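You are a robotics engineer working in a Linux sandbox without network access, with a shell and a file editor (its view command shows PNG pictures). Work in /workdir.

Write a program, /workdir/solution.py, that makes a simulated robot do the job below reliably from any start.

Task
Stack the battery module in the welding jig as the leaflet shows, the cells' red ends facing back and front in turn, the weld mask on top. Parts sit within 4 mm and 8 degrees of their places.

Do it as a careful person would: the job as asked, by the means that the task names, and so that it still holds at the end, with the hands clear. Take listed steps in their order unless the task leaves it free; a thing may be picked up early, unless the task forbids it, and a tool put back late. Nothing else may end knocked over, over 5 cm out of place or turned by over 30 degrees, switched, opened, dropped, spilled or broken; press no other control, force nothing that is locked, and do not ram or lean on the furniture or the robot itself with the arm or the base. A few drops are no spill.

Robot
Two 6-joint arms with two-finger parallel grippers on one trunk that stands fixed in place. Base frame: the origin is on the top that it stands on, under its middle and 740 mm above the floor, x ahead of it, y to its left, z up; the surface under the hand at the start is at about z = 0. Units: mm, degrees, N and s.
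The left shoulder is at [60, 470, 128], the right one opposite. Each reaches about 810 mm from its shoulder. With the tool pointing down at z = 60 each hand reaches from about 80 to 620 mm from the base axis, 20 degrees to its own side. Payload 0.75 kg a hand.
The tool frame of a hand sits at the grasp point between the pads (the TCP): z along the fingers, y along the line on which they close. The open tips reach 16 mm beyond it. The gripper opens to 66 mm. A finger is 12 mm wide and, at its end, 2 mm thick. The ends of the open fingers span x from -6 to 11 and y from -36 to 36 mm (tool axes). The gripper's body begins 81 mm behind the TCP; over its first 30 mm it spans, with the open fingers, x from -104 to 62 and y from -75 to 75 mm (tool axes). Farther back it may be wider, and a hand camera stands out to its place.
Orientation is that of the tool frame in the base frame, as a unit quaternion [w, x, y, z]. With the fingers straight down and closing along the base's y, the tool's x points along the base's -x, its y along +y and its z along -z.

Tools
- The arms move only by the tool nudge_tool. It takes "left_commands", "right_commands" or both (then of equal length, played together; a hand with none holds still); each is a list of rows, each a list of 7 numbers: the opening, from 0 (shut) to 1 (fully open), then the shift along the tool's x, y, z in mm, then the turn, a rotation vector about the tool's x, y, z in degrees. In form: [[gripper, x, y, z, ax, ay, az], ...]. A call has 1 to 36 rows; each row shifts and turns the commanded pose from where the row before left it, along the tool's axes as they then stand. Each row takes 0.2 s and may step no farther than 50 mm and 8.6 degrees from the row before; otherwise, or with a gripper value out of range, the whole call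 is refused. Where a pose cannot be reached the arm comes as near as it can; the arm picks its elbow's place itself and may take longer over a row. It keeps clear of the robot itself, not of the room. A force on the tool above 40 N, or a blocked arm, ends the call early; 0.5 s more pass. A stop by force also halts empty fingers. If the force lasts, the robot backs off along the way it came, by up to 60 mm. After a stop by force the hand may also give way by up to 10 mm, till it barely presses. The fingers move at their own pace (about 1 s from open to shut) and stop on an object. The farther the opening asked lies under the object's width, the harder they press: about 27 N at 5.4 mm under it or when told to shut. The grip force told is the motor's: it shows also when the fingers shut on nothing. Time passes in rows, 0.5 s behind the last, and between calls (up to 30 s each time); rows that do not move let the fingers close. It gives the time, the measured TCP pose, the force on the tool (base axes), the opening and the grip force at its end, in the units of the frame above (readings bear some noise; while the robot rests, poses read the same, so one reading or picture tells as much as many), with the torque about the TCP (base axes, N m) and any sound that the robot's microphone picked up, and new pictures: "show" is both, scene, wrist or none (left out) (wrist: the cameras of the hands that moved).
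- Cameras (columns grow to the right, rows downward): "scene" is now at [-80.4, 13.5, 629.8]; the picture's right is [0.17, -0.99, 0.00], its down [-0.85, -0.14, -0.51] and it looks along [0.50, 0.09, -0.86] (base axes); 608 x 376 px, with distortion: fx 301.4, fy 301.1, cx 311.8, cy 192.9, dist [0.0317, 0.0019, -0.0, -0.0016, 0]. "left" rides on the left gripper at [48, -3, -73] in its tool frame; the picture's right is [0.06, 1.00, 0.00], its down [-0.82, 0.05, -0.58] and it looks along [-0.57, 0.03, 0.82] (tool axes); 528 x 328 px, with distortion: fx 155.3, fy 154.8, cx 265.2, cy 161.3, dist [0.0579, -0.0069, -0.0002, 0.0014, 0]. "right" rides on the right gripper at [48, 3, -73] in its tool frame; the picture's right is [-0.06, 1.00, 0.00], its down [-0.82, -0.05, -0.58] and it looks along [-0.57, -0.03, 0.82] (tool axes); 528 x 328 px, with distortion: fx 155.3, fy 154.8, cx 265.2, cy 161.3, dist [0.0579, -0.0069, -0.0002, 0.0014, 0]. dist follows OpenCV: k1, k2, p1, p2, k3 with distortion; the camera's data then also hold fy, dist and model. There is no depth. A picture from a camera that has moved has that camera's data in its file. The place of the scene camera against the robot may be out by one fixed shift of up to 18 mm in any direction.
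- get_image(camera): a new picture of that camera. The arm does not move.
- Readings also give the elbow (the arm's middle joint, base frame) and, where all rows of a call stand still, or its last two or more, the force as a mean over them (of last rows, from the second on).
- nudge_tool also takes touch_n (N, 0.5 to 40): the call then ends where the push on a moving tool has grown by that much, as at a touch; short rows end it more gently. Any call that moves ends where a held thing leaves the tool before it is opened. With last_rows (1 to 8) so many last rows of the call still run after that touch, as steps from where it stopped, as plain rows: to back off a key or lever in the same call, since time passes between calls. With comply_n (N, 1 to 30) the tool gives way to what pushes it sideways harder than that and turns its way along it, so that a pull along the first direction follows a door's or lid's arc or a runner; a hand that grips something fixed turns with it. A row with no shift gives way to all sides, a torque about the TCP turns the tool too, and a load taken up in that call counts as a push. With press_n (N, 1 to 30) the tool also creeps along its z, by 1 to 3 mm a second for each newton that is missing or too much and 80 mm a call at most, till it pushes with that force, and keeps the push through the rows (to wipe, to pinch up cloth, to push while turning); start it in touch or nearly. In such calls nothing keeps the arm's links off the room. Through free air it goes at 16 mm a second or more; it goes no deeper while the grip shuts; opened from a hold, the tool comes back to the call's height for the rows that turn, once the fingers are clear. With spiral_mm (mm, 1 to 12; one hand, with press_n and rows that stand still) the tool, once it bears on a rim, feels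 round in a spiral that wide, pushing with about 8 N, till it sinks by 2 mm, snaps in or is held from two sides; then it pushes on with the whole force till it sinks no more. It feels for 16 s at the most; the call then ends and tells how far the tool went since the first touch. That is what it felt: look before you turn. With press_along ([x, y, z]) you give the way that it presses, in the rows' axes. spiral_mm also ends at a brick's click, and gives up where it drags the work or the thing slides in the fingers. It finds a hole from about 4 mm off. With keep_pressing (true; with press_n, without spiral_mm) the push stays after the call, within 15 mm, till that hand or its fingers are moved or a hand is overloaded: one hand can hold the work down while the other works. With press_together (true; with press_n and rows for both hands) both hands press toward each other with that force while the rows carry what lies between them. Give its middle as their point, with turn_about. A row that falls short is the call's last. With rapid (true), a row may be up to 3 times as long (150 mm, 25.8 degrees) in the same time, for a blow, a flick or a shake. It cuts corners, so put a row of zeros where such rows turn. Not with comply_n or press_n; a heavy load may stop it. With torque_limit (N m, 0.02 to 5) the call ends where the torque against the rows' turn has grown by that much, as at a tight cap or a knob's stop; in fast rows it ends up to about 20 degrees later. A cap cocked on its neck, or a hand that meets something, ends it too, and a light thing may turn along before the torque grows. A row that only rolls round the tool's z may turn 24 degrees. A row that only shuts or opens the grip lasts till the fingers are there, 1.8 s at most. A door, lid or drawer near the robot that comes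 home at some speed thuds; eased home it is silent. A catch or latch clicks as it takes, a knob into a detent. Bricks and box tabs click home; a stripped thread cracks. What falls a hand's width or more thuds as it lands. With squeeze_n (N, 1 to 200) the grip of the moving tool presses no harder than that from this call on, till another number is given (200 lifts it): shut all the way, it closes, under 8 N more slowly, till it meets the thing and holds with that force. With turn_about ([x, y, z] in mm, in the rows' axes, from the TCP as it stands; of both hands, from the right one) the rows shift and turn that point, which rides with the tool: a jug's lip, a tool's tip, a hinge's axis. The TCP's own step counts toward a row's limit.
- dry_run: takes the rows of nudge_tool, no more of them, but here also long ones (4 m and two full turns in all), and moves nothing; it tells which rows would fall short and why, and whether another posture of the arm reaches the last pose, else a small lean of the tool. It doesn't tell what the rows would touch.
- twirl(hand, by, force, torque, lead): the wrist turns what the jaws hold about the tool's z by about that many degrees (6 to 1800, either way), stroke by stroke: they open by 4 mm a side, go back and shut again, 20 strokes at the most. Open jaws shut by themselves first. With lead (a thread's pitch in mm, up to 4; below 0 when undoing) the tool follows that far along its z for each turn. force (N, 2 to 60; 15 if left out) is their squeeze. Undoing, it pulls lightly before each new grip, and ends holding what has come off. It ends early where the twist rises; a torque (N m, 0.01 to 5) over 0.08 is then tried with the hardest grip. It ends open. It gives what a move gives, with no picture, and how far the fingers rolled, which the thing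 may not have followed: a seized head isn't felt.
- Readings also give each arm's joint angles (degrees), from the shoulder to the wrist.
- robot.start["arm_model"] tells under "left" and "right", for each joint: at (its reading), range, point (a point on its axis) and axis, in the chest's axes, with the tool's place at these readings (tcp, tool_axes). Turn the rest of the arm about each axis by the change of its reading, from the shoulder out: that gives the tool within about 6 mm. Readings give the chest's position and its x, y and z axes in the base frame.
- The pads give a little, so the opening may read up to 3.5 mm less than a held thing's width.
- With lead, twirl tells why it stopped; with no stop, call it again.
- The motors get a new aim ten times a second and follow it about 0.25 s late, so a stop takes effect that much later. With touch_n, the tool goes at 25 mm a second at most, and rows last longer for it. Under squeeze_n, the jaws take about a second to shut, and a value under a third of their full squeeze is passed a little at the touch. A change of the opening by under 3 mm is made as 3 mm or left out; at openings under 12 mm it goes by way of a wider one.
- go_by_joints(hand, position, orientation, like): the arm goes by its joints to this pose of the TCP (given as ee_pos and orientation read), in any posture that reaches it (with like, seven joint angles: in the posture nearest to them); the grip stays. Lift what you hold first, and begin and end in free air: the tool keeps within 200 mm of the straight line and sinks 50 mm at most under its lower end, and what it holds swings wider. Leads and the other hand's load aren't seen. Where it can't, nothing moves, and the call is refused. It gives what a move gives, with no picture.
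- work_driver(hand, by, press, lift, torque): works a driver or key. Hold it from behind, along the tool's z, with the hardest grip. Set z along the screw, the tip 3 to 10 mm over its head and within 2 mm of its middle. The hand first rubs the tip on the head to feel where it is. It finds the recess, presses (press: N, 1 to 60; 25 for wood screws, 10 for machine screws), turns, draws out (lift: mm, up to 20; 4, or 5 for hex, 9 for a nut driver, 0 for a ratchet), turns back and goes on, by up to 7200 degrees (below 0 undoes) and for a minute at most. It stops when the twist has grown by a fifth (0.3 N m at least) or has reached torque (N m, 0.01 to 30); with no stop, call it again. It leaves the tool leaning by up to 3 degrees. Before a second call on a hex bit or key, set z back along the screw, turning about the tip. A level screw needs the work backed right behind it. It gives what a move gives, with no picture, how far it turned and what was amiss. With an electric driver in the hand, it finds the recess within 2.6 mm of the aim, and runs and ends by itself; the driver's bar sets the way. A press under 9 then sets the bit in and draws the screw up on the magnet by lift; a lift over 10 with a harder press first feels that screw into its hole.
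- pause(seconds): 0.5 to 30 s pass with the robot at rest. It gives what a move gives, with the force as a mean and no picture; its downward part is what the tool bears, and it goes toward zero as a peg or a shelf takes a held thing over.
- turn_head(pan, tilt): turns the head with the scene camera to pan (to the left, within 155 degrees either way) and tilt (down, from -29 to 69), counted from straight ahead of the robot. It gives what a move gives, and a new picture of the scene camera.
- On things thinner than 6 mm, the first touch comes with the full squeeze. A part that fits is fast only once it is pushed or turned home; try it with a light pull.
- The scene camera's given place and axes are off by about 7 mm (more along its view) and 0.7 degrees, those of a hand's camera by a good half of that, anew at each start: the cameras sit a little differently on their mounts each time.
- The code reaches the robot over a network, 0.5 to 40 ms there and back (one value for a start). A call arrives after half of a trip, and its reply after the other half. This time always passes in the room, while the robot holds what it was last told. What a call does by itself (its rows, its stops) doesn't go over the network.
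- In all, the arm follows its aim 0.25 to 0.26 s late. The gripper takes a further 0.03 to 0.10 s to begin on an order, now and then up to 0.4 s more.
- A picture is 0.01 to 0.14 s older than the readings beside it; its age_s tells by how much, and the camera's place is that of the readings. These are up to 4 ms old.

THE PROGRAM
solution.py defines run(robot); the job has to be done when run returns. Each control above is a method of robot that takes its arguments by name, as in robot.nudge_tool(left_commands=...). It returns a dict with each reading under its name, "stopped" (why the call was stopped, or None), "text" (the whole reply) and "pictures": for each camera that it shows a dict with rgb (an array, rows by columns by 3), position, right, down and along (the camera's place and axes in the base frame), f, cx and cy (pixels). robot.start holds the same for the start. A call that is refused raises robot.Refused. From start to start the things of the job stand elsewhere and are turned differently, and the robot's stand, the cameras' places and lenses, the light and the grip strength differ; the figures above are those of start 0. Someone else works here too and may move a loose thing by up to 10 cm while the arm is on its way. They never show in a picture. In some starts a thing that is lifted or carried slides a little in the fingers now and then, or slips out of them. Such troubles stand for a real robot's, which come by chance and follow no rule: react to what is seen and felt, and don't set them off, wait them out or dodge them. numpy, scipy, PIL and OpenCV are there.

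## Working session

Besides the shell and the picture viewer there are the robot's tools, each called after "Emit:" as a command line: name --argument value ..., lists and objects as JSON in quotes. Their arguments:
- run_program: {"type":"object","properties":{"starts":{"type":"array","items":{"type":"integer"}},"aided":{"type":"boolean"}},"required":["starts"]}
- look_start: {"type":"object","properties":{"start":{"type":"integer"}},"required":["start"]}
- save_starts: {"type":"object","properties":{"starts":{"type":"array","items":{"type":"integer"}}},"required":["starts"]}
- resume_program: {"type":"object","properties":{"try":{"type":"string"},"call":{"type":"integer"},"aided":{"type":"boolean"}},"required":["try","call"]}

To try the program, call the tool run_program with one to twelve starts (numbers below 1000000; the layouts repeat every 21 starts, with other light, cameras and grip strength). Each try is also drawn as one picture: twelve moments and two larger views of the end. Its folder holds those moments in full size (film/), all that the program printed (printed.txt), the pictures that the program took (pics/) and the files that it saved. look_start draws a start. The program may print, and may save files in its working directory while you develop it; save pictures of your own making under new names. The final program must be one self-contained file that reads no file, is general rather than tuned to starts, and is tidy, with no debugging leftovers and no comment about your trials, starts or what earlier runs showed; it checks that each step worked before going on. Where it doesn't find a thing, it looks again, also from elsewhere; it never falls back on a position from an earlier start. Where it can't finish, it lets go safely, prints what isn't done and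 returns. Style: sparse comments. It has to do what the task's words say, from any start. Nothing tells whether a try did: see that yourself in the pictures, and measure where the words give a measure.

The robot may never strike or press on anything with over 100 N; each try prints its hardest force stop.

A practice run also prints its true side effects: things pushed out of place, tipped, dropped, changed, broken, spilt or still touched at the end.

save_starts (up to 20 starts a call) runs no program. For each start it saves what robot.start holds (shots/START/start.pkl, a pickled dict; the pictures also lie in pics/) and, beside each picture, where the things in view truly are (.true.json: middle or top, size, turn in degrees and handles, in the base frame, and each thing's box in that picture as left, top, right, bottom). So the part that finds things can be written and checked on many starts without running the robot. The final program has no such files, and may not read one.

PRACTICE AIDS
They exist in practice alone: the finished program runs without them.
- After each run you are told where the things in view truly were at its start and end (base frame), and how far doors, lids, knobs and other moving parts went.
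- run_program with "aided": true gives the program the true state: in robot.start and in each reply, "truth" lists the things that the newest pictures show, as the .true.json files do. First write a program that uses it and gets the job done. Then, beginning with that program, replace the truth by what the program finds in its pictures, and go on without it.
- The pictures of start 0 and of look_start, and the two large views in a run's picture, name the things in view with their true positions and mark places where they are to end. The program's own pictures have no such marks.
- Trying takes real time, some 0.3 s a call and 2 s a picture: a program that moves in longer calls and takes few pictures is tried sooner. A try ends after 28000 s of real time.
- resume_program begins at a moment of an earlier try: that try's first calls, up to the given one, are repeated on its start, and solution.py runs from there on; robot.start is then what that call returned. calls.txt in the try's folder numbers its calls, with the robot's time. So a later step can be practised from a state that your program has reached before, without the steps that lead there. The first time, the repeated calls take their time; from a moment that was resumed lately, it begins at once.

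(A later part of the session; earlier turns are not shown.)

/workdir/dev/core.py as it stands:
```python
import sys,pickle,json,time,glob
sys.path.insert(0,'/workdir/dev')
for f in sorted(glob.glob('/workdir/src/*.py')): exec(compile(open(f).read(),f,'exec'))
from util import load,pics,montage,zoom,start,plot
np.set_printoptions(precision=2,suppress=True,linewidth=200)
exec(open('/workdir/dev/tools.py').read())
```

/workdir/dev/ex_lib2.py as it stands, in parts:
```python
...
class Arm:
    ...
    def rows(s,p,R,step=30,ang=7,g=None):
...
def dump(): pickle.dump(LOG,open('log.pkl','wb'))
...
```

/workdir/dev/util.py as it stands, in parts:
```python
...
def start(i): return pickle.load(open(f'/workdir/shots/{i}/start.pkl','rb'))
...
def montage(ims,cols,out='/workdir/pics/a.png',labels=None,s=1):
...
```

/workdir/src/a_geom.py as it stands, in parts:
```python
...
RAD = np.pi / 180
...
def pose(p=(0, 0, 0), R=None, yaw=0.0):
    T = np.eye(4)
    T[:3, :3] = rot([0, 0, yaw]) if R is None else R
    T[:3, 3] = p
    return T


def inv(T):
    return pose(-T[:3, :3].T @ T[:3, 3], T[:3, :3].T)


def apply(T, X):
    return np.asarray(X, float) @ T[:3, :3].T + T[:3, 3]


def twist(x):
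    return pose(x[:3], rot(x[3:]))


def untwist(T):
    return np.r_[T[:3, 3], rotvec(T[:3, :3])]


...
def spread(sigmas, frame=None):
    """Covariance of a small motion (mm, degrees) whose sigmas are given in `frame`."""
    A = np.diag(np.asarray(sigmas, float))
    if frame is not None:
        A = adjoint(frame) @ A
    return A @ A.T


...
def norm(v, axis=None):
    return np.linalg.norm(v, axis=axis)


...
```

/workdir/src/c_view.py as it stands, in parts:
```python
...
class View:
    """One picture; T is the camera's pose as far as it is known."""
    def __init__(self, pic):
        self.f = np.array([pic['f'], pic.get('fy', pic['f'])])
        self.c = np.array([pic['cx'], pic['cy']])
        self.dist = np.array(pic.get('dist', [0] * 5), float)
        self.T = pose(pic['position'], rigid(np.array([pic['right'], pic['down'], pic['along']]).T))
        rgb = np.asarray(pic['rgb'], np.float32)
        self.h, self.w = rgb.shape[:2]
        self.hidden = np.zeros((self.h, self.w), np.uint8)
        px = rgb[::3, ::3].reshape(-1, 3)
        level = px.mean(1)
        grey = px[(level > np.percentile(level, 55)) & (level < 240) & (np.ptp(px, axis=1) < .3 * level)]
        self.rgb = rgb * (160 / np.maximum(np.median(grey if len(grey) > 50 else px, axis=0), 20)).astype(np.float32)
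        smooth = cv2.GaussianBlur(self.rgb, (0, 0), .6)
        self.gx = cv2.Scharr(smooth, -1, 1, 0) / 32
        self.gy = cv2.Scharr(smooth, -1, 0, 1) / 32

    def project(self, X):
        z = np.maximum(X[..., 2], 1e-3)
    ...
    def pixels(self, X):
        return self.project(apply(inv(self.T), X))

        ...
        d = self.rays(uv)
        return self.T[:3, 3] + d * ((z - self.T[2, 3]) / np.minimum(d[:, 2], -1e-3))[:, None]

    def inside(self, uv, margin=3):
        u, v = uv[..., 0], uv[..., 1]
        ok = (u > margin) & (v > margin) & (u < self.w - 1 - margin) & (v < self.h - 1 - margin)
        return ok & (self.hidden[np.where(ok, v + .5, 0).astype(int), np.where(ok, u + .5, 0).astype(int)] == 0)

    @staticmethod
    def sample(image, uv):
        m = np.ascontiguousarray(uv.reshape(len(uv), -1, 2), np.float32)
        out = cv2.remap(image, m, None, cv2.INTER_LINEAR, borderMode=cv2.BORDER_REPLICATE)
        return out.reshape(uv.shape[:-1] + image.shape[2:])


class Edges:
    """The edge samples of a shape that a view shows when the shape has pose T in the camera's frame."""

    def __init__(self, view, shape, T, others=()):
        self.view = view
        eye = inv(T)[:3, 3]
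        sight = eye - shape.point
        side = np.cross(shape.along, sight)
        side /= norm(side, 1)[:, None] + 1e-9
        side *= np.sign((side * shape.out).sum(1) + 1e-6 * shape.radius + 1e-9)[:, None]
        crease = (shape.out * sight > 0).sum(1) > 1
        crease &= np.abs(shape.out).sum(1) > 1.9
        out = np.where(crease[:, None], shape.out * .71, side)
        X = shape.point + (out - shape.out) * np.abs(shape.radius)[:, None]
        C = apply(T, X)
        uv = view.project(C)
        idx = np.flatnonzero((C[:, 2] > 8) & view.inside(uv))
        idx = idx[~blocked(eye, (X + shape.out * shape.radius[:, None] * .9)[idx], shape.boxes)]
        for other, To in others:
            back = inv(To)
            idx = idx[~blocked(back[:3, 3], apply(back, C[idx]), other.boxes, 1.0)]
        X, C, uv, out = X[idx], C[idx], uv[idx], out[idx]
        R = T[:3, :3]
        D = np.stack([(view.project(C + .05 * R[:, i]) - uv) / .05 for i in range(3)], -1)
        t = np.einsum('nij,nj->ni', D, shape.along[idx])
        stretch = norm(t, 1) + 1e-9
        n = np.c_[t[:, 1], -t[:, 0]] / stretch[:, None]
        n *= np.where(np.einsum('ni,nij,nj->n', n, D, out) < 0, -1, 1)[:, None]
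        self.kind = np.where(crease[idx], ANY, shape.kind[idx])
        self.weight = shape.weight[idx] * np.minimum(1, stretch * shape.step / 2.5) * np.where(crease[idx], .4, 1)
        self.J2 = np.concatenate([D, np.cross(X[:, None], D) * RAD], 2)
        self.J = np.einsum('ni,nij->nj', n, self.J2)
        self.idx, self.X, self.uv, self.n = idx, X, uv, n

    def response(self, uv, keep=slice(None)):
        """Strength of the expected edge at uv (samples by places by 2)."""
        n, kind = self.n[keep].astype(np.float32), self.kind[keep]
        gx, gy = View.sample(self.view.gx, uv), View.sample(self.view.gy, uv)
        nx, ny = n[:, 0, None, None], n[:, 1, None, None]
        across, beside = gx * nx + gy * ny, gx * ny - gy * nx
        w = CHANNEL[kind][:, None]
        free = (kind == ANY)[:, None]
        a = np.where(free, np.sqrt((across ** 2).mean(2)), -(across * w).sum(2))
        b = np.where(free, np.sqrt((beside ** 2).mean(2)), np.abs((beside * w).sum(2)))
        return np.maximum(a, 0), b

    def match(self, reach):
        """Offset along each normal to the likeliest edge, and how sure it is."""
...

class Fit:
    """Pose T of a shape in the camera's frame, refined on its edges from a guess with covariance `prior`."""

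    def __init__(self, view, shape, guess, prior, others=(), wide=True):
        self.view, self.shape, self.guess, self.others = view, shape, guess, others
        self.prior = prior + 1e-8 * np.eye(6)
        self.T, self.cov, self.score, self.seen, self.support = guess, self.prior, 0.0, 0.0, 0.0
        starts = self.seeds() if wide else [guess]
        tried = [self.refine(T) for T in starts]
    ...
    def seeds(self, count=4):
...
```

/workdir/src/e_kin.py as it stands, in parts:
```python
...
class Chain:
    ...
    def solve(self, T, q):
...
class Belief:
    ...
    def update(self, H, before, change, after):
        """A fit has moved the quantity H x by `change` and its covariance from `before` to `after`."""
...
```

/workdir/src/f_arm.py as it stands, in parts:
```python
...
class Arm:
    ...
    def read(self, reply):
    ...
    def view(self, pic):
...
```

View /workdir/pics/a.png

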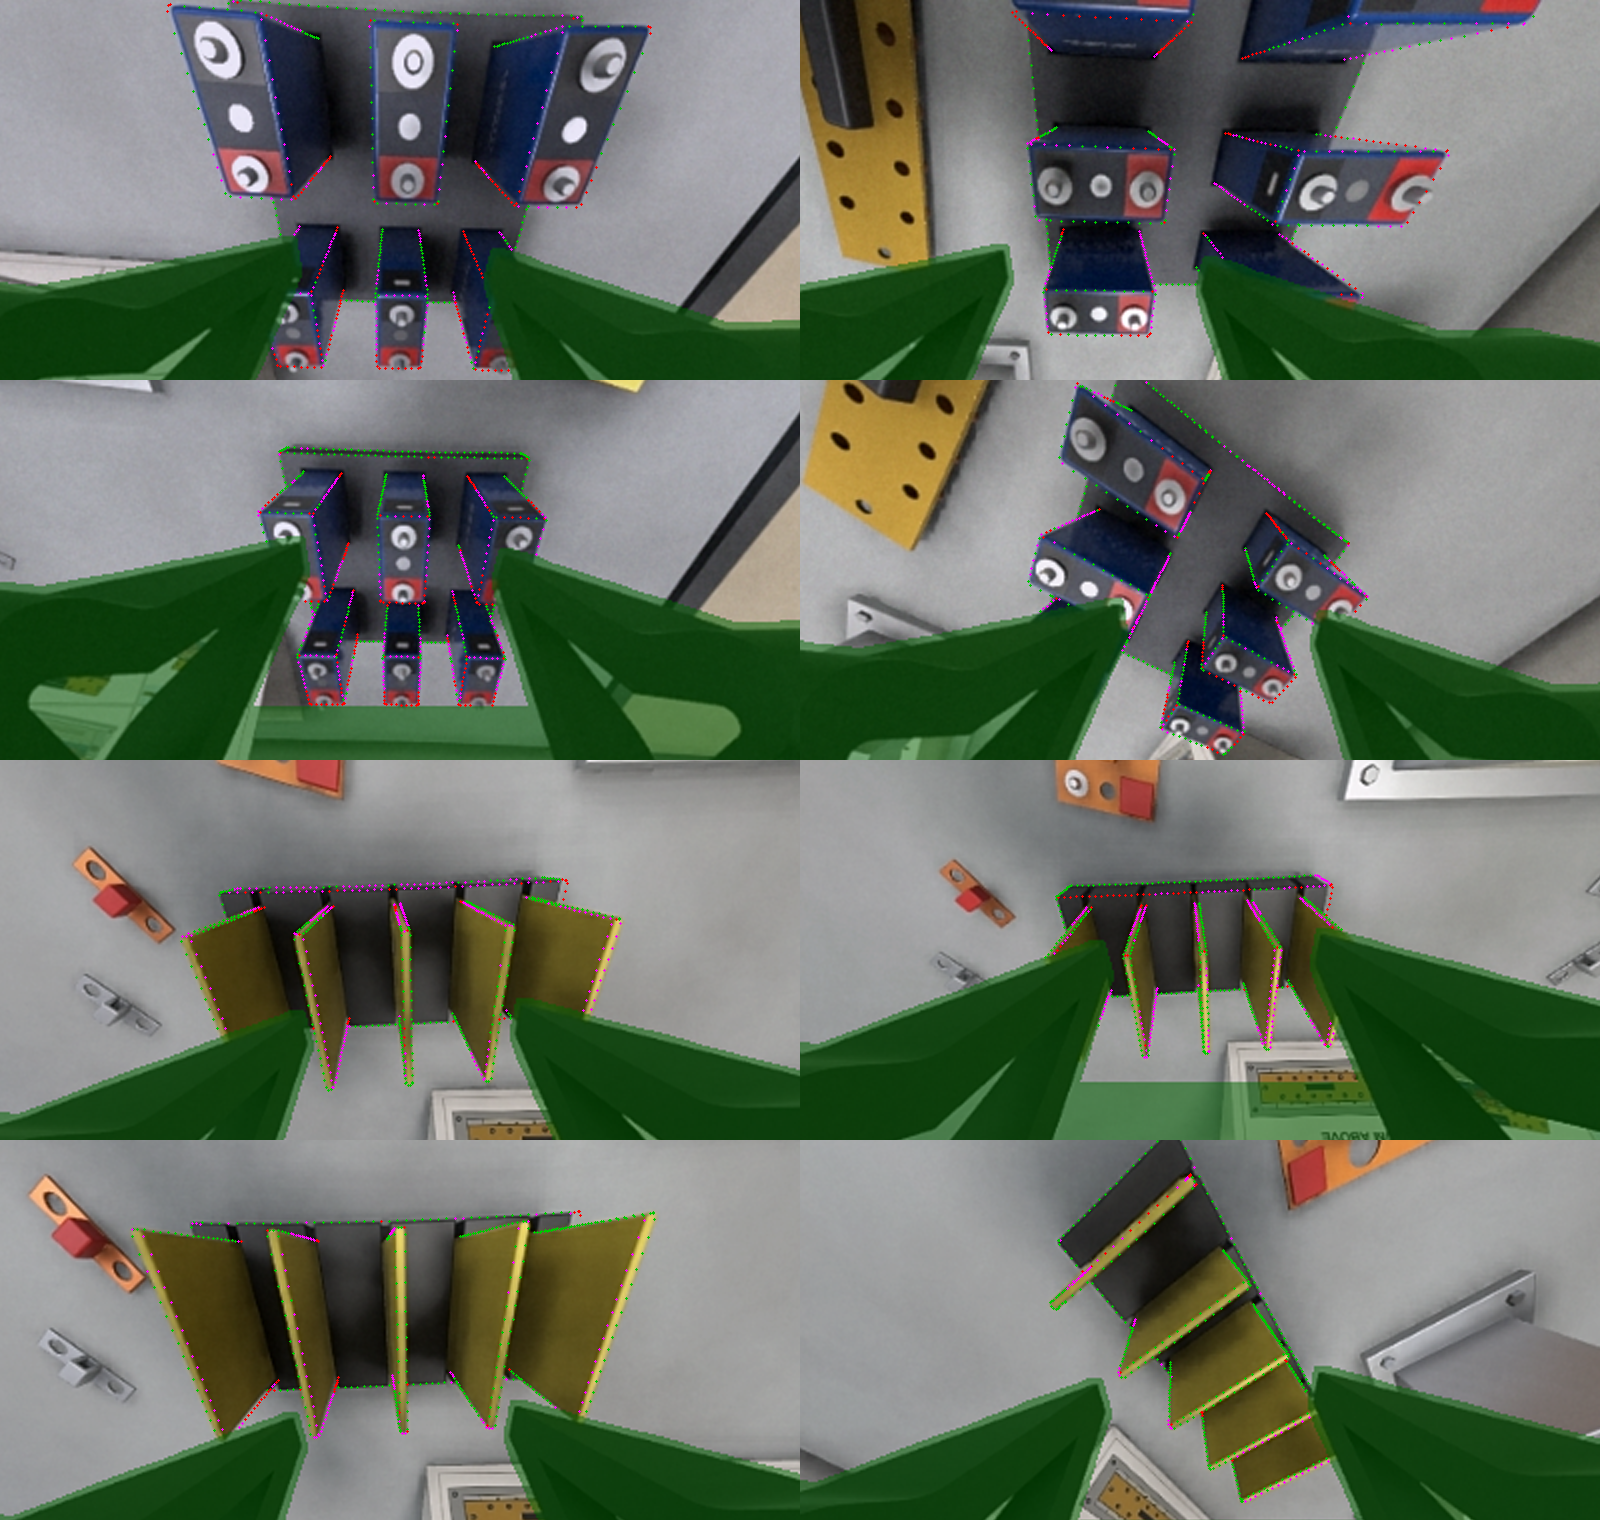

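```bash
cd /workdir; cat > src/b_shape.py <<'E'


# ---------------------------------------------------------------- shapes

ANY, BRIGHT, DARK, BLUE, WARM, RED = range(6)
CHANNEL = np.array([[0, 0, 0], [.4, .4, .2], [-.4, -.4, -.2], [-1.3, 0, 1.3], [.7, .4, -1.1], [1.2, -1.2, 0]], np.float32)


class Shape:
    """A rigid model: edge samples and coloured marks to look for, and solid boxes that hide and block."""

    def __init__(self, step=3.0):
        self.step = step
        self.rows, self.solids, self.marks = [], [], []

    def count(self, n):
        return int(n) + 2

    def line(self, a, b, out=(0, 0, 0), kind=ANY, trim=1.5, step=None, weight=1.0, bevel=0.0):
        a, b = np.array(a, float), np.array(b, float)
        length = norm(b - a)
        t = (b - a) / length
        trim = min(trim, length / 3)
        for s in np.linspace(trim, length - trim, self.count((length - 2 * trim) / (step or self.step))):
            self.rows.append([*(a + s * t), *t, *out, kind, weight, bevel])

    def ring(self, x, y, z, r, kind=ANY, hole=False, n=14, weight=1.0):
        side = -1 if hole else 1
        for a in (np.arange(n) + .5) * 2 * np.pi / n:
            c, s = np.cos(a), np.sin(a)
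            self.rows.append([x + r * c, y + r * s, z, -s, c, 0, side * c, side * s, 0, kind, weight, 0])

    def rect(self, x0, x1, y0, y1, z, kind=ANY, up=0, **kw):
        for x, o in ((x0, -1), (x1, 1)):
            self.line((x, y0, z), (x, y1, z), (o, 0, up), kind, **kw)
        for y, o in ((y0, -1), (y1, 1)):
            self.line((x0, y, z), (x1, y, z), (0, o, up), kind, **kw)

    def rod(self, x, y, z0, z1, r, kind=ANY):
        for z in np.linspace(z0, z1, self.count((z1 - z0) / self.step)):
            for side in (-r, r):
                self.rows.append([x, y, z, 0, 0, 1, 0, 0, 0, kind, 1, side])

    def solid(self, x0, x1, y0, y1, z0, z1):
        self.solids.append([[min(x0, x1), min(y0, y1), z0], [max(x0, x1), max(y0, y1), z1]])

    def block(self, x0, x1, y0, y1, z0, z1, kind=ANY, foot=False, **kw):
        (x0, x1), (y0, y1) = sorted((x0, x1)), sorted((y0, y1))
        self.solid(x0, x1, y0, y1, z0, z1)
        self.rect(x0, x1, y0, y1, z1, kind, 1, **kw)
        if foot:
            self.rect(x0, x1, y0, y1, z0, kind, -1, **kw)
        if z1 - z0 > 8:
            for x, ox in ((x0, -1), (x1, 1)):
                for y, oy in ((y0, -1), (y1, 1)):
                    self.line((x, y, z0), (x, y, z1), (ox, oy, 0), kind, **kw)

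    def mark(self, xs, ys, z, tint, weight):
        """Points that show this tint (or, with a weight below 0, do not)."""
        self.marks += [(x, y, z, tint, weight / (len(xs) * len(ys))) for x in xs for y in ys]

    def done(self, **traits):
        r = np.array(self.rows, float).reshape(-1, 12)
        self.point, self.along, self.out = r[:, :3], r[:, 3:6], r[:, 6:9]
        self.kind, self.weight, self.radius = r[:, 9].astype(int), r[:, 10], r[:, 11]
        self.boxes = np.array(self.solids, float).reshape(-1, 2, 3)
        self.corners = np.stack([self.boxes[:, list(c), [0, 1, 2]] for c in np.ndindex(2, 2, 2)], 1)
        self.__dict__.update(traits)
        return self


def blocked(eye, X, boxes, grow=-0.25):
    """Which of the sight lines from eye to X pass through one of the boxes."""
    if not len(boxes) or not len(X):
        return np.zeros(len(X), bool)
    d = X - eye
    k = (1 / np.where(np.abs(d) < 1e-6, 1e-6, d))[:, None]
    a, b = (boxes[:, 0] - grow - eye) * k, (boxes[:, 1] + grow - eye) * k
    near, far = np.minimum(a, b).max(2), np.maximum(a, b).min(2)
    return ((near < far) & (far > 0) & (near < 1)).any(1)
E
cat > src/d_models.py <<'E'


# ---------------------------------------------------------------- the things of the job
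# Each is modelled as it lies in the jig: x to the back, y to the left, z up from its underside.

PITCH, PIN_Y, STUD_X = 32.3, 113.05, 18.0
FLOOR, WALL_TOP, POST_TOP, PIN_TOP = 10.0, 68.6, 118.0, 158.0
BAYS = PITCH * np.arange(2.5, -3, -1)
SLOTS = PITCH * np.arange(2, -3, -1)
TRAY_SPOTS = [(x, y) for x in (-52, 52) for y in (-62, 0, 62)]
RACK_SPOTS = [(0, y) for y in (-72, -36, 0, 36, 72)]


def jig_shape():
    s = Shape()
    inner, slot, groove, post = 28.9, 2.25, 33.8, 96.3
    s.block(-54.4, 54.4, -150, 150, 0, FLOOR, step=5, bevel=.8)
    for e in (-1, 1):
        s.block(-40, 40, e * post, e * 125.5, FLOOR, POST_TOP, step=4, bevel=.8)
        s.rod(0, e * PIN_Y, POST_TOP + 3, PIN_TOP - 7, 3.95, DARK)
        s.solid(-2.8, 2.8, e * PIN_Y - 2.8, e * PIN_Y + 2.8, POST_TOP, PIN_TOP)
        s.line((e * 40, -post, WALL_TOP), (e * 40, post, WALL_TOP), (e, 0, 1), step=4)
        s.solid(e * groove, e * 40, -post, post, FLOOR, WALL_TOP)
        s.line((-inner, e * post, FLOOR), (inner, e * post, FLOOR), (0, e, 0), BRIGHT, step=4)
        for y0, y1 in zip([*(SLOTS + slot), -post], [post, *(SLOTS - slot)]):
            s.solid(e * inner, e * 40, y0, y1, FLOOR, WALL_TOP)
            s.line((e * inner, y0, WALL_TOP), (e * inner, y1, WALL_TOP), (-e, 0, 1))
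        for y in SLOTS:
            for o in (-1, 1):
                a = (e * inner, y + o * slot, WALL_TOP)
                s.line(a, (e * groove, *a[1:]), (0, -o, 0), BRIGHT, trim=1.2)
                s.line(a, (*a[:2], FLOOR + 8), (0, -o, 0), BRIGHT, step=5)
            s.line((e * groove, y - slot, WALL_TOP), (e * groove, y + slot, WALL_TOP), (-e, 0, 0), BRIGHT)
    return s.done(period=360, levels=[0])


def plate_shape():
    s = Shape(2.5)
    s.block(-33, 33, -1.5, 1.5, 0, 102, WARM, foot=True, trim=1)
    s.mark((-27, -10, 10, 27), [0], 99, 'yellow', .6)
    s.mark((-25, 0, 25), [0], 55, 'yellow', .4)
    s.mark((-42, 42), [0], 102, 'yellow', -.3)
    s.mark((-20, 20), (-9, 9), 102, 'yellow', -.3)
    return s.done(period=180, levels=[6], closing=0, spots=[0], tips=80, thick=3, gap=20, release=13, leans=(0, 10, 20, -10))


def cell_shape():
    s = Shape()
    s.block(-28, 28, -14, 14, 0, 108, BLUE, foot=True, bevel=1.5)
    for x in (-STUD_X, STUD_X):
        s.ring(x, 0, 111.7, 6.7, BRIGHT, n=18)
        s.solid(x - 2.2, x + 2.2, -2.2, 2.2, 108, 120)
    s.ring(0, 0, 108, 4.1, BRIGHT, n=10)
    s.line((9.7, -12, 108), (9.7, 12, 108), (-1, 0, 0), RED)
    s.mark((12, 24), (-10, 10), 108, 'red', .6)
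    s.mark((-24, -12), (-10, 10), 108, 'dark', .25)
    s.mark((-STUD_X, 0), [0], 110, 'dark', -.25)
    s.mark((-20, 20), [0], 30, 'blue', .3)
    return s.done(period=360, levels=[3], closing=90, spots=[0], tips=90, thick=56, gap=66, release=66, leans=(0, 10, 18))


def carrier_shape():
    s = Shape()
    s.solid(-30, 30, -124.6, 124.6, 0, 3)
    s.rect(-30, 30, -124.6, 124.6, 3, WARM, step=5)
    s.block(-5.1, 5.1, -102, 102, 3, 12.8, step=6)
    for e in (-1, 1):
        s.ring(0, e * PIN_Y, 3, 4.2, WARM, True, 10)
        s.ring(-STUD_X, e * PIN_Y, 4, 6.7, WARM, True, 12)
        s.block(8.5, 28.1, e * 103.7, e * 122.5, 3, 7.6, DARK if e > 0 else RED)
        s.mark((14, 22), (e * 109, e * 117), 7, 'dark' if e > 0 else 'red', .15)
        for y in BAYS:
            s.ring(e * STUD_X, y, 3, 8.25, WARM, True)
    for k, y in enumerate(SLOTS):
        e = 1 if k % 2 else -1
        s.block(e * 5.1, e * 29.3, y - 1.1, y + 1.1, 3, 9.2)
    s.mark((-22, 0, 22), (-97, *SLOTS, 97), 4, 'orange', .7)
    s.mark((-39, 39), np.linspace(-110, 110, 6), 3, 'orange', -.5)
    s.mark((-15, 15), (-134, 134), 3, 'orange', -.3)
    return s.done(period=360, levels=[0], closing=90, spots=[-14, 14], tips=5, thick=10.2, gap=26, release=16.5, leans=(0, 10, 20, 28))


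def mask_shape():
    s = Shape()
    s.solid(-29.2, 29.2, -124.6, 124.6, 16.4, 20.4)
    s.rect(-29.2, 29.2, -124.6, 124.6, 20.4, WARM, step=5)
    s.block(-6.7, 6.7, -29.5, 29.5, 20.4, 43.5, DARK, bevel=2)
    for e in (-1, 1):
        s.ring(0, e * PIN_Y, 20.4, 3.9, WARM, True, 10)
        s.solid(e * 12, e * 24, -87, 87, 0, 16.4)
        for y in BAYS:
            s.ring(e * STUD_X, y, 20.4, 4.05, WARM, True, 10)
    s.mark((-22, 0, 22), (-117, -97, -65, 65, 97, 117), 20.4, 'yellow', .8)
    s.mark([0], (-20, 0, 20), 40, 'dark', .2)
    s.mark((-39, 39), np.linspace(-110, 110, 6), 20.4, 'yellow', -.5)
    s.mark((-15, 15), (-134, 134), 20.4, 'yellow', -.3)
    return s.done(period=180, levels=[0], closing=90, spots=[0], tips=26, thick=13.4, gap=36, release=26, leans=(0, 10, 20, 28))


def link_shape(knob=None):
    s = Shape(1.5)
    metal = WARM if knob else ANY
    s.solid(-7.4, 7.4, -24, 24, 0, 2)
    s.rect(-7.4, 7.4, -24, 24, 1.8, metal, trim=1)
    s.block(-7.4, 7.4, -5, 5, 2, 15, {'dark': DARK, 'red': RED, None: ANY}[knob], trim=1, bevel=.5)
    for e in (-1, 1):
        s.ring(0, e * PITCH / 2, 1.8, 4.25, metal, True)
    if knob:
        s.mark((-5, 5), (-21, -11, 11, 21), 2, 'orange', .7)
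        s.mark((-3, 3), [0], 12, knob, .5)
        s.mark((-22, 22), (-16, 16), 2, 'orange', -.8)
        s.mark([0], (-36, 36), 2, 'orange', -.4)
    else:
        s.mark((-4, 4), (-19, -10, 10, 19), 2, 'busy', .7)
        s.mark((-4, 4), [0], 10, 'busy', .3)
        s.mark((-26, 26), (-20, 0, 20), 2, 'busy', -.5)
        s.mark((-8, 8), (-38, 38), 2, 'busy', -.3)
        s.mark([0], (-10, 0, 10), 4, 'orange', -1)
    return s.done(period=180, levels=[0], closing=0, spots=[0], tips=5, thick=10, gap=24, release=16, leans=(0, 10, 20, -10))


def tray_shape():
    s = Shape(5)
    s.block(-92, 92, -92, 92, 0, 20, DARK, foot=True, bevel=1)
    s.mark((-85, 0, 85), (-85, 85), 18, 'dark', .3)
    s.mark((-102, 102), (-70, 0, 70), 10, 'dark', -.2)
    s.mark((-70, 0, 70), (-102, 102), 10, 'dark', -.2)
    for x, y in TRAY_SPOTS:
        s.mark((x - 18, x + 18), [y], 45, 'blue', .08)
        s.mark((x + 13, x + 23), (y - 9, y + 9), 113, 'red', .1)
    return s.done(period=360, levels=[0], holds=('cell', TRAY_SPOTS, 5))


def rack_shape():
    s = Shape(4)
    s.block(-40, 40, -92, 92, 0, 30, DARK, foot=True, bevel=.5)
    s.mark((-36, 36), (-86, -54, -18, 18, 54, 86), 12, 'dark', .3)
    s.mark((-50, 50), (-70, 0, 70), 5, 'dark', -.2)
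    s.mark((-25, 25), (-102, 102), 5, 'dark', -.2)
    for x, y in RACK_SPOTS:
        s.mark((-28, 0, 28), [y], 103, 'yellow', .1)
        s.mark((-28, 28), [y], 40, 'yellow', .06)
        s.mark((-42, 42), [y], 112, 'yellow', -.05)
    return s.done(period=180, levels=[0], holds=('plate', RACK_SPOTS, 6))


def leaflet_shape():
    s = Shape(8)
    slope = np.tan(32 * RAD)
    for z in range(0, 280, 20):
        s.solid(z * slope - 3, 200, -228, 228, z, z + 20)
    for z in (8, 80, 160):
        s.mark([z * slope], np.linspace(-205, 205, 12), z, 'paper', .33)
        s.mark([z * slope], (-232, 232), z, 'paper', -.15)
    s.mark([-12], np.linspace(-200, 200, 12), 0, 'paper', -.5)
    return s.done(period=360, levels=[0])


def stand_shape():
    s = Shape()
    s.solid(-52, 52, -55, 55, 0, 45)
    s.solid(-32, 32, -32, 32, 0, 700)
    for y in (-470, 470):
        for a, b, z in ((108, 45, 12), (45, 108, 12), (78, 78, 12), (68, 45, 160), (45, 68, 160)):
            s.solid(60 - a, 60 + a, y - b, y + b, 0, z)
    return s.done()


SHAPES = {'jig': jig_shape(), 'plate': plate_shape(), 'cell': cell_shape(), 'carrier': carrier_shape(), 'mask': mask_shape(),
          'link': link_shape(), 'black link': link_shape('dark'), 'red link': link_shape('red'),
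          'tray': tray_shape(), 'rack': rack_shape(), 'leaflet': leaflet_shape(), 'stand': stand_shape()}
E
python3 - <<'E'
s=open('/workdir/src/c_view.py').read()
head=s[:s.index("    @staticmethod\n    def sample")]
head=head.replace("        self.gy = cv2.Scharr(smooth, -1, 0, 1) / 32\n","        self.gy = cv2.Scharr(smooth, -1, 0, 1) / 32\n        self.tints = None\n")
rest='''    @staticmethod
    def sample(image, uv):
        m = np.ascontiguousarray(uv.reshape(len(uv), -1, 2), np.float32)
        out = cv2.remap(image, m, None, cv2.INTER_LINEAR, borderMode=cv2.BORDER_REPLICATE)
        return out.reshape(uv.shape[:-1] + image.shape[2:])

    def tint(self, name):
        """How much each pixel shows of a tint, from 0 to 1."""
        if self.tints is None:
            r, g, b = cv2.split(cv2.GaussianBlur(self.rgb, (0, 0), .6))
            grey, green = (r + g + b) / 3, (g - b) / (np.abs(r - b) + 3)
            warm = ramp((r - b) / (r + 25), .17, .33)
            level = cv2.medianBlur(np.clip(grey, 0, 255).astype(np.uint8), 11).astype(np.float32)
            rough = cv2.GaussianBlur(np.abs(grey - level) / (level + 30), (0, 0), 1.2)
            calm = max(np.percentile(rough, 30), .004)
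            self.tints = {
                'blue': ramp((b - r) / (b + 25), .12, .3), 'yellow': warm * ramp(green, .52, .64),
                'orange': warm * ramp(green, .62, .52) * ramp(green, .06, .18), 'red': warm * ramp(green, .24, .1),
                'dark': ramp(np.maximum(r, b), 115, 80), 'busy': ramp(rough, 2.5 * calm, 2.5 * calm + .025),
                'paper': ramp(cv2.dilate(grey, np.ones((3, 3))), 172, 195)}
        return self.tints[name]


class Edges:
    """The edge samples of a shape that a view shows when the shape has pose T in the camera's frame."""

    def __init__(self, view, shape, T, others=(), idx=None):
        self.view = view
        eye = inv(T)[:3, 3]
        sight = eye - shape.point
        side = np.cross(shape.along, sight)
        side /= norm(side, 1)[:, None] + 1e-9
        side *= np.sign((side * shape.out).sum(1) + 1e-6 * shape.radius + 1e-9)[:, None]
        crease = ((shape.out * sight > 0).sum(1) > 1) & (np.abs(shape.out).sum(1) > 1.9)
        out = np.where(crease[:, None], shape.out * .71, side)
        X = shape.point + (out - shape.out) * np.abs(shape.radius)[:, None]
        C = apply(T, X)
        uv = view.project(C)
        if idx is None:
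            idx = np.flatnonzero((C[:, 2] > 8) & view.inside(uv))
            idx = idx[~blocked(eye, (X + .9 * shape.out * shape.radius[:, None])[idx], shape.boxes)]
            for other, To in others:
                back = inv(To)
                idx = idx[~blocked(back[:3, 3], apply(back, C[idx]), other.boxes, .3)]
        X, C, uv, out = X[idx], C[idx], uv[idx], out[idx]
        D = np.stack([(view.project(C + .05 * T[:3, i]) - uv) / .05 for i in range(3)], -1)
        t = np.einsum('nij,nj->ni', D, shape.along[idx])
        stretch = norm(t, 1) + 1e-9
        n = np.c_[t[:, 1], -t[:, 0]] / stretch[:, None]
        n *= np.where(np.einsum('ni,nij,nj->n', n, D, out) < 0, -1, 1)[:, None]
        self.kind = np.where(crease[idx], ANY, shape.kind[idx])
        self.weight = shape.weight[idx] * np.minimum(1, stretch * shape.step / 2.5) * np.where(crease[idx], .4, 1)
        self.J2 = np.concatenate([D, np.cross(X[:, None], D) * RAD], 2)
        self.J = np.einsum('ni,nij->nj', n, self.J2)
        self.idx, self.X, self.uv, self.n = idx, X, uv, n

'''
rest+=s[s.index("    def response("):s.index("class Fit:")]
rest+='''def seeds(view, shape, guess, prior, others=(), count=4):
    """The best poses on a grid over the prior, with their scores."""
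    e = Edges(view, shape, guess, others)
    if len(e.uv) < 8:
        return []
    keep = np.unique(np.linspace(0, len(e.uv) - 1, 220).astype(int))
    L = np.linalg.cholesky(prior + 1e-8 * np.eye(6))
    _, sv, V = np.linalg.svd((e.J2[keep] @ L).reshape(-1, 6) / np.sqrt(len(keep)), full_matrices=False)
    pitch = 1.3
    while np.prod(2 * np.floor(2.8 * sv / pitch) + 1) > 8000:
        pitch *= 1.1
    axes = [np.arange(-m, m + 1) * pitch / s for m, s in zip(np.floor(2.8 * sv / pitch), np.maximum(sv, 1e-6))]
    grid = np.stack(np.meshgrid(*axes, indexing='ij'), -1).reshape(-1, 6)
    grid = grid[norm(grid, 1) < 3.3]
    x = grid @ V @ L.T
    shift = np.moveaxis(e.J2[keep] @ x.T, 1, 2).astype(np.float32)
    a, b = e.response(e.uv[keep, None] + shift, keep)
    good = np.maximum(a - .8 * b - 1, 0)
    score = e.weight[keep] @ (good / (good + 4)) / e.weight[keep].sum() - .004 * (grid ** 2).sum(1)
    found = []
    while len(found) < count and score.max() > -1:
        k = score.argmax()
        found.append((score[k], guess @ twist(x[k])))
        score[np.sqrt(((shift - shift[:, k:k + 1]) ** 2).sum(2).mean(0)) < 2.2 * pitch] = -1
    return found


class Fit:
    """Pose T of a shape in the camera's frame, refined on its edges from a guess with covariance `prior`."""

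    def __init__(self, view, shape, guess, prior, others=(), wide=True):
        self.view, self.shape, self.guess, self.others = view, shape, guess, others
        self.prior = prior + 1e-8 * np.eye(6)
        self.T, self.cov, self.score, self.seen = guess, self.prior, 0.0, 0.0
        starts = [T for _, T in seeds(view, shape, guess, prior, others)] if wide else [guess]
        tried = [t for t in map(self.refine, starts) if t]
        if tried:
            _, self.T, self.cov, self.score, self.seen, self.edges, self.offset = max(tried, key=lambda t: t[0])

    def refine(self, T):
        info = np.linalg.inv(self.prior)
        for reach in (4.0, 3.0, 2.2, 1.8, 1.5, 1.5):
            e = Edges(self.view, self.shape, T, self.others, None if reach in (4.0, 1.8) else idx)
            idx = e.idx
            if len(idx) < 8:
                return None
            d, sure = e.match(np.full(len(idx), reach))
            x0, x = untwist(inv(self.guess) @ T), np.zeros(6)
            for _ in range(3):
                w = e.weight * sure / (1 + ((d - e.J @ x) / (.3 * reach)) ** 2)
                w *= min(1, 150 / (w.sum() + 1e-6)) / .7 ** 2
                H = e.J.T @ (e.J * w[:, None]) + info
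                x = np.linalg.solve(H, e.J.T @ (w * d) - info @ x0)
            T = T @ twist(x)
        r = d - e.J @ x
        seen = e.weight.sum()
        score = (e.weight * sure * np.exp(-.5 * (r / .6) ** 2)).sum() / seen
        return score - .003 * (x0 @ info @ x0), T, np.linalg.inv(H), score, seen, e, np.where(sure > .2, r, np.nan)


def hunt(view, shape, guesses, prior, others=()):
    """The best fit around any of several guesses."""
    found = sorted((s for T in guesses for s in seeds(view, shape, T, prior, others, 2)), key=lambda s: -s[0])
    fits = [Fit(view, shape, T, prior, others, wide=False) for _, T in found[:6]]
    return max(fits, key=lambda f: f.score * min(1, f.seen / 30), default=None)


def likeness(view, shape, T):
    """How well the colours agree with the shape at pose T in the camera's frame."""
    uv = view.project(apply(T, [m[:3] for m in shape.marks]))
    return sum(m[4] * View.sample(view.tint(m[3]), p[None])[0] for m, p, ok in zip(shape.marks, uv, view.inside(uv)) if ok)


def sweep(view, shape, area, yaws, free=None, pitch=3.0, count=1):
    """Level poses in the area (x0, x1, y0, y1) at which the colours agree best with the shape, with their scores."""
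    level = shape.levels[0]
    pad = int(max(np.hypot(*m[:2]) for m in shape.marks) / pitch) + 2
    xs, ys = (np.arange(a - pad * pitch, b + (pad + 1) * pitch, pitch) for a, b in (area[:2], area[2:]))
    nx, ny = len(xs) - 2 * pad, len(ys) - 2 * pad
    layers = {}
    for z in {m[2] for m in shape.marks}:
        C = apply(inv(view.T), np.stack(np.meshgrid(xs, ys, [z + level], indexing='ij'), -1)[:, :, 0])
        uv = view.project(C)
        shown = view.inside(uv) & (C[..., 2] > 10)
        for tint in {m[3] for m in shape.marks if m[2] == z}:
            layers[z, tint] = View.sample(view.tint(tint) * (1 if free is None else free), uv) * shown
    best, turn = np.full((nx, ny), -9, np.float32), np.zeros((nx, ny))
    for yaw in yaws:
        total = np.zeros((nx, ny), np.float32)
        shifts = np.round(apply(pose(yaw=yaw), [m[:3] for m in shape.marks])[:, :2] / pitch).astype(int) + pad
        for (i, j), (_, _, z, tint, weight) in zip(shifts, shape.marks):
            total += np.float32(weight) * layers[z, tint][i:i + nx, j:j + ny]
        turn[total > best] = yaw
        best = np.maximum(best, total)
    found, r = [], int(22 / pitch)
    for _ in range(count):
        i, j = np.unravel_index(best.argmax(), best.shape)
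        found.append((float(best[i, j]), pose([xs[i + pad], ys[j + pad], level], yaw=turn[i, j])))
        best[max(i - r, 0):i + r + 1, max(j - r, 0):j + r + 1] = -9
    return found
'''
open('/workdir/src/c_view.py','w').write(head+rest)
s=open('/workdir/src/a_geom.py').read()
s+='''

def ramp(x, a, b):
    return np.clip((x - a) / (b - a), 0, 1)
'''
open('/workdir/src/a_geom.py','w').write(s)
E
cd dev; cat > t_sweep.py <<'E'
from core import *
def outline(im,v,shape,T,c,s):
    if len(shape.point):
        for u in Edges(v,shape,inv(v.T)@T).uv: cv2.circle(im,tuple(np.round((u+.5)*s-.5).astype(int).tolist()),0,c,-1)
    else:
        for u in v.pixels(apply(T,[m[:3] for m in shape.marks])): cv2.circle(im,tuple(np.round((u+.5)*s-.5).astype(int).tolist()),2,c,-1)
if __name__=='__main__':
  ims=[];AREA=(-60,640,-640,640)
  for i in range(20):
    v=View(start(i)['pictures']['scene']);t=time.time();s=1.3
    im=cv2.resize(np.clip(v.rgb,0,255).astype('uint8'),None,fx=s,fy=s);o=[]
    for k,yaws in (('tray',range(-45,46,4)),('rack',range(-45,46,4)),('carrier',range(0,360,4)),('mask',range(0,180,4)),('leaflet',range(-20,21,3)),('black link',range(0,180,15)),('red link',range(0,180,15))):
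        r=sweep(v,SHAPES[k],AREA if k!='leaflet' else (350,650,-350,350),yaws,count=2);o.append(f'{k[:4]} {r[0][0]:.2f}/{r[1][0]:.2f}');outline(im,v,SHAPES[k],r[0][1],(0,255,0),s)
    t1=time.time()
    f=hunt(v,SHAPES['jig'],[inv(v.T)@pose([x,y,0]) for x in range(140,321,60) for y in range(-120,121,60)],spread([13,13,4,.5,.5,2.5]))
    outline(im,v,SHAPES['jig'],v.T@f.T,(255,0,255),s)
    print(i,*o,'jig',round(f.score,2),untwist(v.T@f.T)[[0,1,5]],round(t1-t,1),round(time.time()-t1,1));ims.append(im)
  pickle.dump(ims,open('/tmp/ims.pkl','wb'));montage([ims[i] for i in (0,4,8,13,17,18)],2)
E
python3 t_sweep.py
```

```text
0 tray 0.71/0.53 rack 0.89/0.67 carr 1.00/0.72 mask 0.99/0.65 leaf 0.71/0.63 blac 1.00/0.88 red  0.80/0.56 jig 0.53 [249.4   89.67   0.03] 0.5 2.1
1 tray 0.85/0.51 rack 0.73/0.64 carr 0.98/0.63 mask 0.99/0.69 leaf 0.70/0.65 blac 0.87/0.86 red  0.91/0.54 jig 0.55 [207.45 -82.23   0.15] 0.4 1.0
2 tray 0.75/0.53 rack 0.76/0.61 carr 0.94/0.55 mask 1.00/0.65 leaf 0.63/0.61 blac 0.97/0.82 red  0.77/0.72 jig 0.54 [195.26 -19.92  -0.26] 0.4 0.9
3 tray 0.77/0.50 rack 0.77/0.63 carr 0.99/0.61 mask 1.00/0.65 leaf 0.67/0.58 blac 0.98/0.84 red  0.80/0.79 jig 0.47 [249.39   8.75  -0.88] 0.4 1.1
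4 tray 0.82/0.60 rack 0.79/0.66 carr 0.92/0.58 mask 1.00/0.65 leaf 0.78/0.74 blac 0.83/0.79 red  0.80/0.66 jig 0.52 [249.18 -36.96   0.12] 0.4 1.1
5 tray 0.71/0.52 rack 0.75/0.60 carr 0.98/0.75 mask 1.00/0.65 leaf 0.79/0.68 blac 0.69/0.69 red  0.88/0.88 jig 0.45 [253.65  15.72   0.87] 0.4 1.0
6 tray 0.88/0.57 rack 0.79/0.68 carr 0.98/0.81 mask 1.00/0.65 leaf 0.77/0.64 blac 0.81/0.79 red  0.94/0.75 jig 0.53 [247.7   -9.27   0.93] 0.4 1.2
7 tray 0.83/0.52 rack 0.77/0.57 carr 0.98/0.79 mask 1.00/0.64 leaf 0.56/0.56 blac 0.95/0.86 red  0.87/0.53 jig 0.43 [244.55  76.7    0.74] 0.4 1.5
8 tray 0.72/0.53 rack 0.79/0.68 carr 1.00/0.62 mask 0.98/0.70 leaf 0.88/0.72 blac 0.82/0.80 red  1.03/0.82 jig 0.59 [250.37  79.83  -0.2 ] 0.5 2.3
9 tray 0.79/0.54 rack 0.81/0.68 carr 0.96/0.64 mask 1.00/0.65 leaf 0.84/0.75 blac 1.03/0.74 red  1.09/0.71 jig 0.65 [153.14  25.1   -0.72] 0.5 1.5
10 tray 0.91/0.56 rack 0.74/0.63 carr 1.00/0.60 mask 1.00/0.65 leaf 0.73/0.63 blac 1.09/0.71 red  0.75/0.72 jig 0.54 [243.87 -28.25  -0.25] 0.5 1.3
11 tray 0.85/0.55 rack 0.82/0.64 carr 0.96/0.59 mask 1.00/0.65 leaf 0.57/0.56 blac 0.92/0.82 red  0.94/0.71 jig 0.53 [254.67 -25.74   0.34] 0.5 2.2
12 tray 0.81/0.54 rack 0.74/0.72 carr 1.00/0.68 mask 1.00/0.65 leaf 0.91/0.79 blac 0.87/0.83 red  0.89/0.64 jig 0.53 [253.5  -21.03   0.15] 0.5 1.1
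13 tray 0.80/0.51 rack 0.77/0.62 carr 0.98/0.75 mask 1.00/0.65 leaf 0.68/0.53 blac 0.99/0.75 red  0.78/0.66 jig 0.43 [261.49  71.47   0.13] 0.5 1.3
14 tray 0.87/0.60 rack 0.83/0.66 carr 0.99/0.63 mask 1.00/0.64 leaf 0.75/0.62 blac 0.77/0.73 red  0.93/0.79 jig 0.55 [236.41 -19.15   0.29] 0.5 1.7
15 tray 0.83/0.51 rack 0.83/0.64 carr 1.00/0.59 mask 1.00/0.64 leaf 0.67/0.53 blac 0.91/0.80 red  0.82/0.78 jig 0.43 [260.06 -20.81   0.15] 0.5 1.1
16 tray 0.88/0.54 rack 0.78/0.68 carr 1.00/0.61 mask 0.86/0.71 leaf 0.56/0.50 blac 0.81/0.79 red  0.80/0.79 jig 0.49 [238.54  15.94  -0.55] 0.5 2.1
17 tray 0.83/0.59 rack 0.73/0.65 carr 0.89/0.53 mask 0.99/0.66 leaf 0.62/0.54 blac 0.91/0.65 red  0.85/0.61 jig 0.47 [235.97 -17.39   0.61] 0.5 1.0
18 tray 0.83/0.51 rack 0.70/0.65 carr 1.00/0.66 mask 1.00/0.65 leaf 0.78/0.75 blac 0.82/0.80 red  0.85/0.72 jig 0.54 [156.88 -29.56  -1.08] 0.5 0.9
19 tray 0.70/0.53 rack 0.74/0.65 carr 0.95/0.59 mask 0.98/0.70 leaf 0.62/0.55 blac 0.80/0.68 red  0.82/0.57 jig 0.45 [265.29 -28.68   0.28] 0.5 0.9
```

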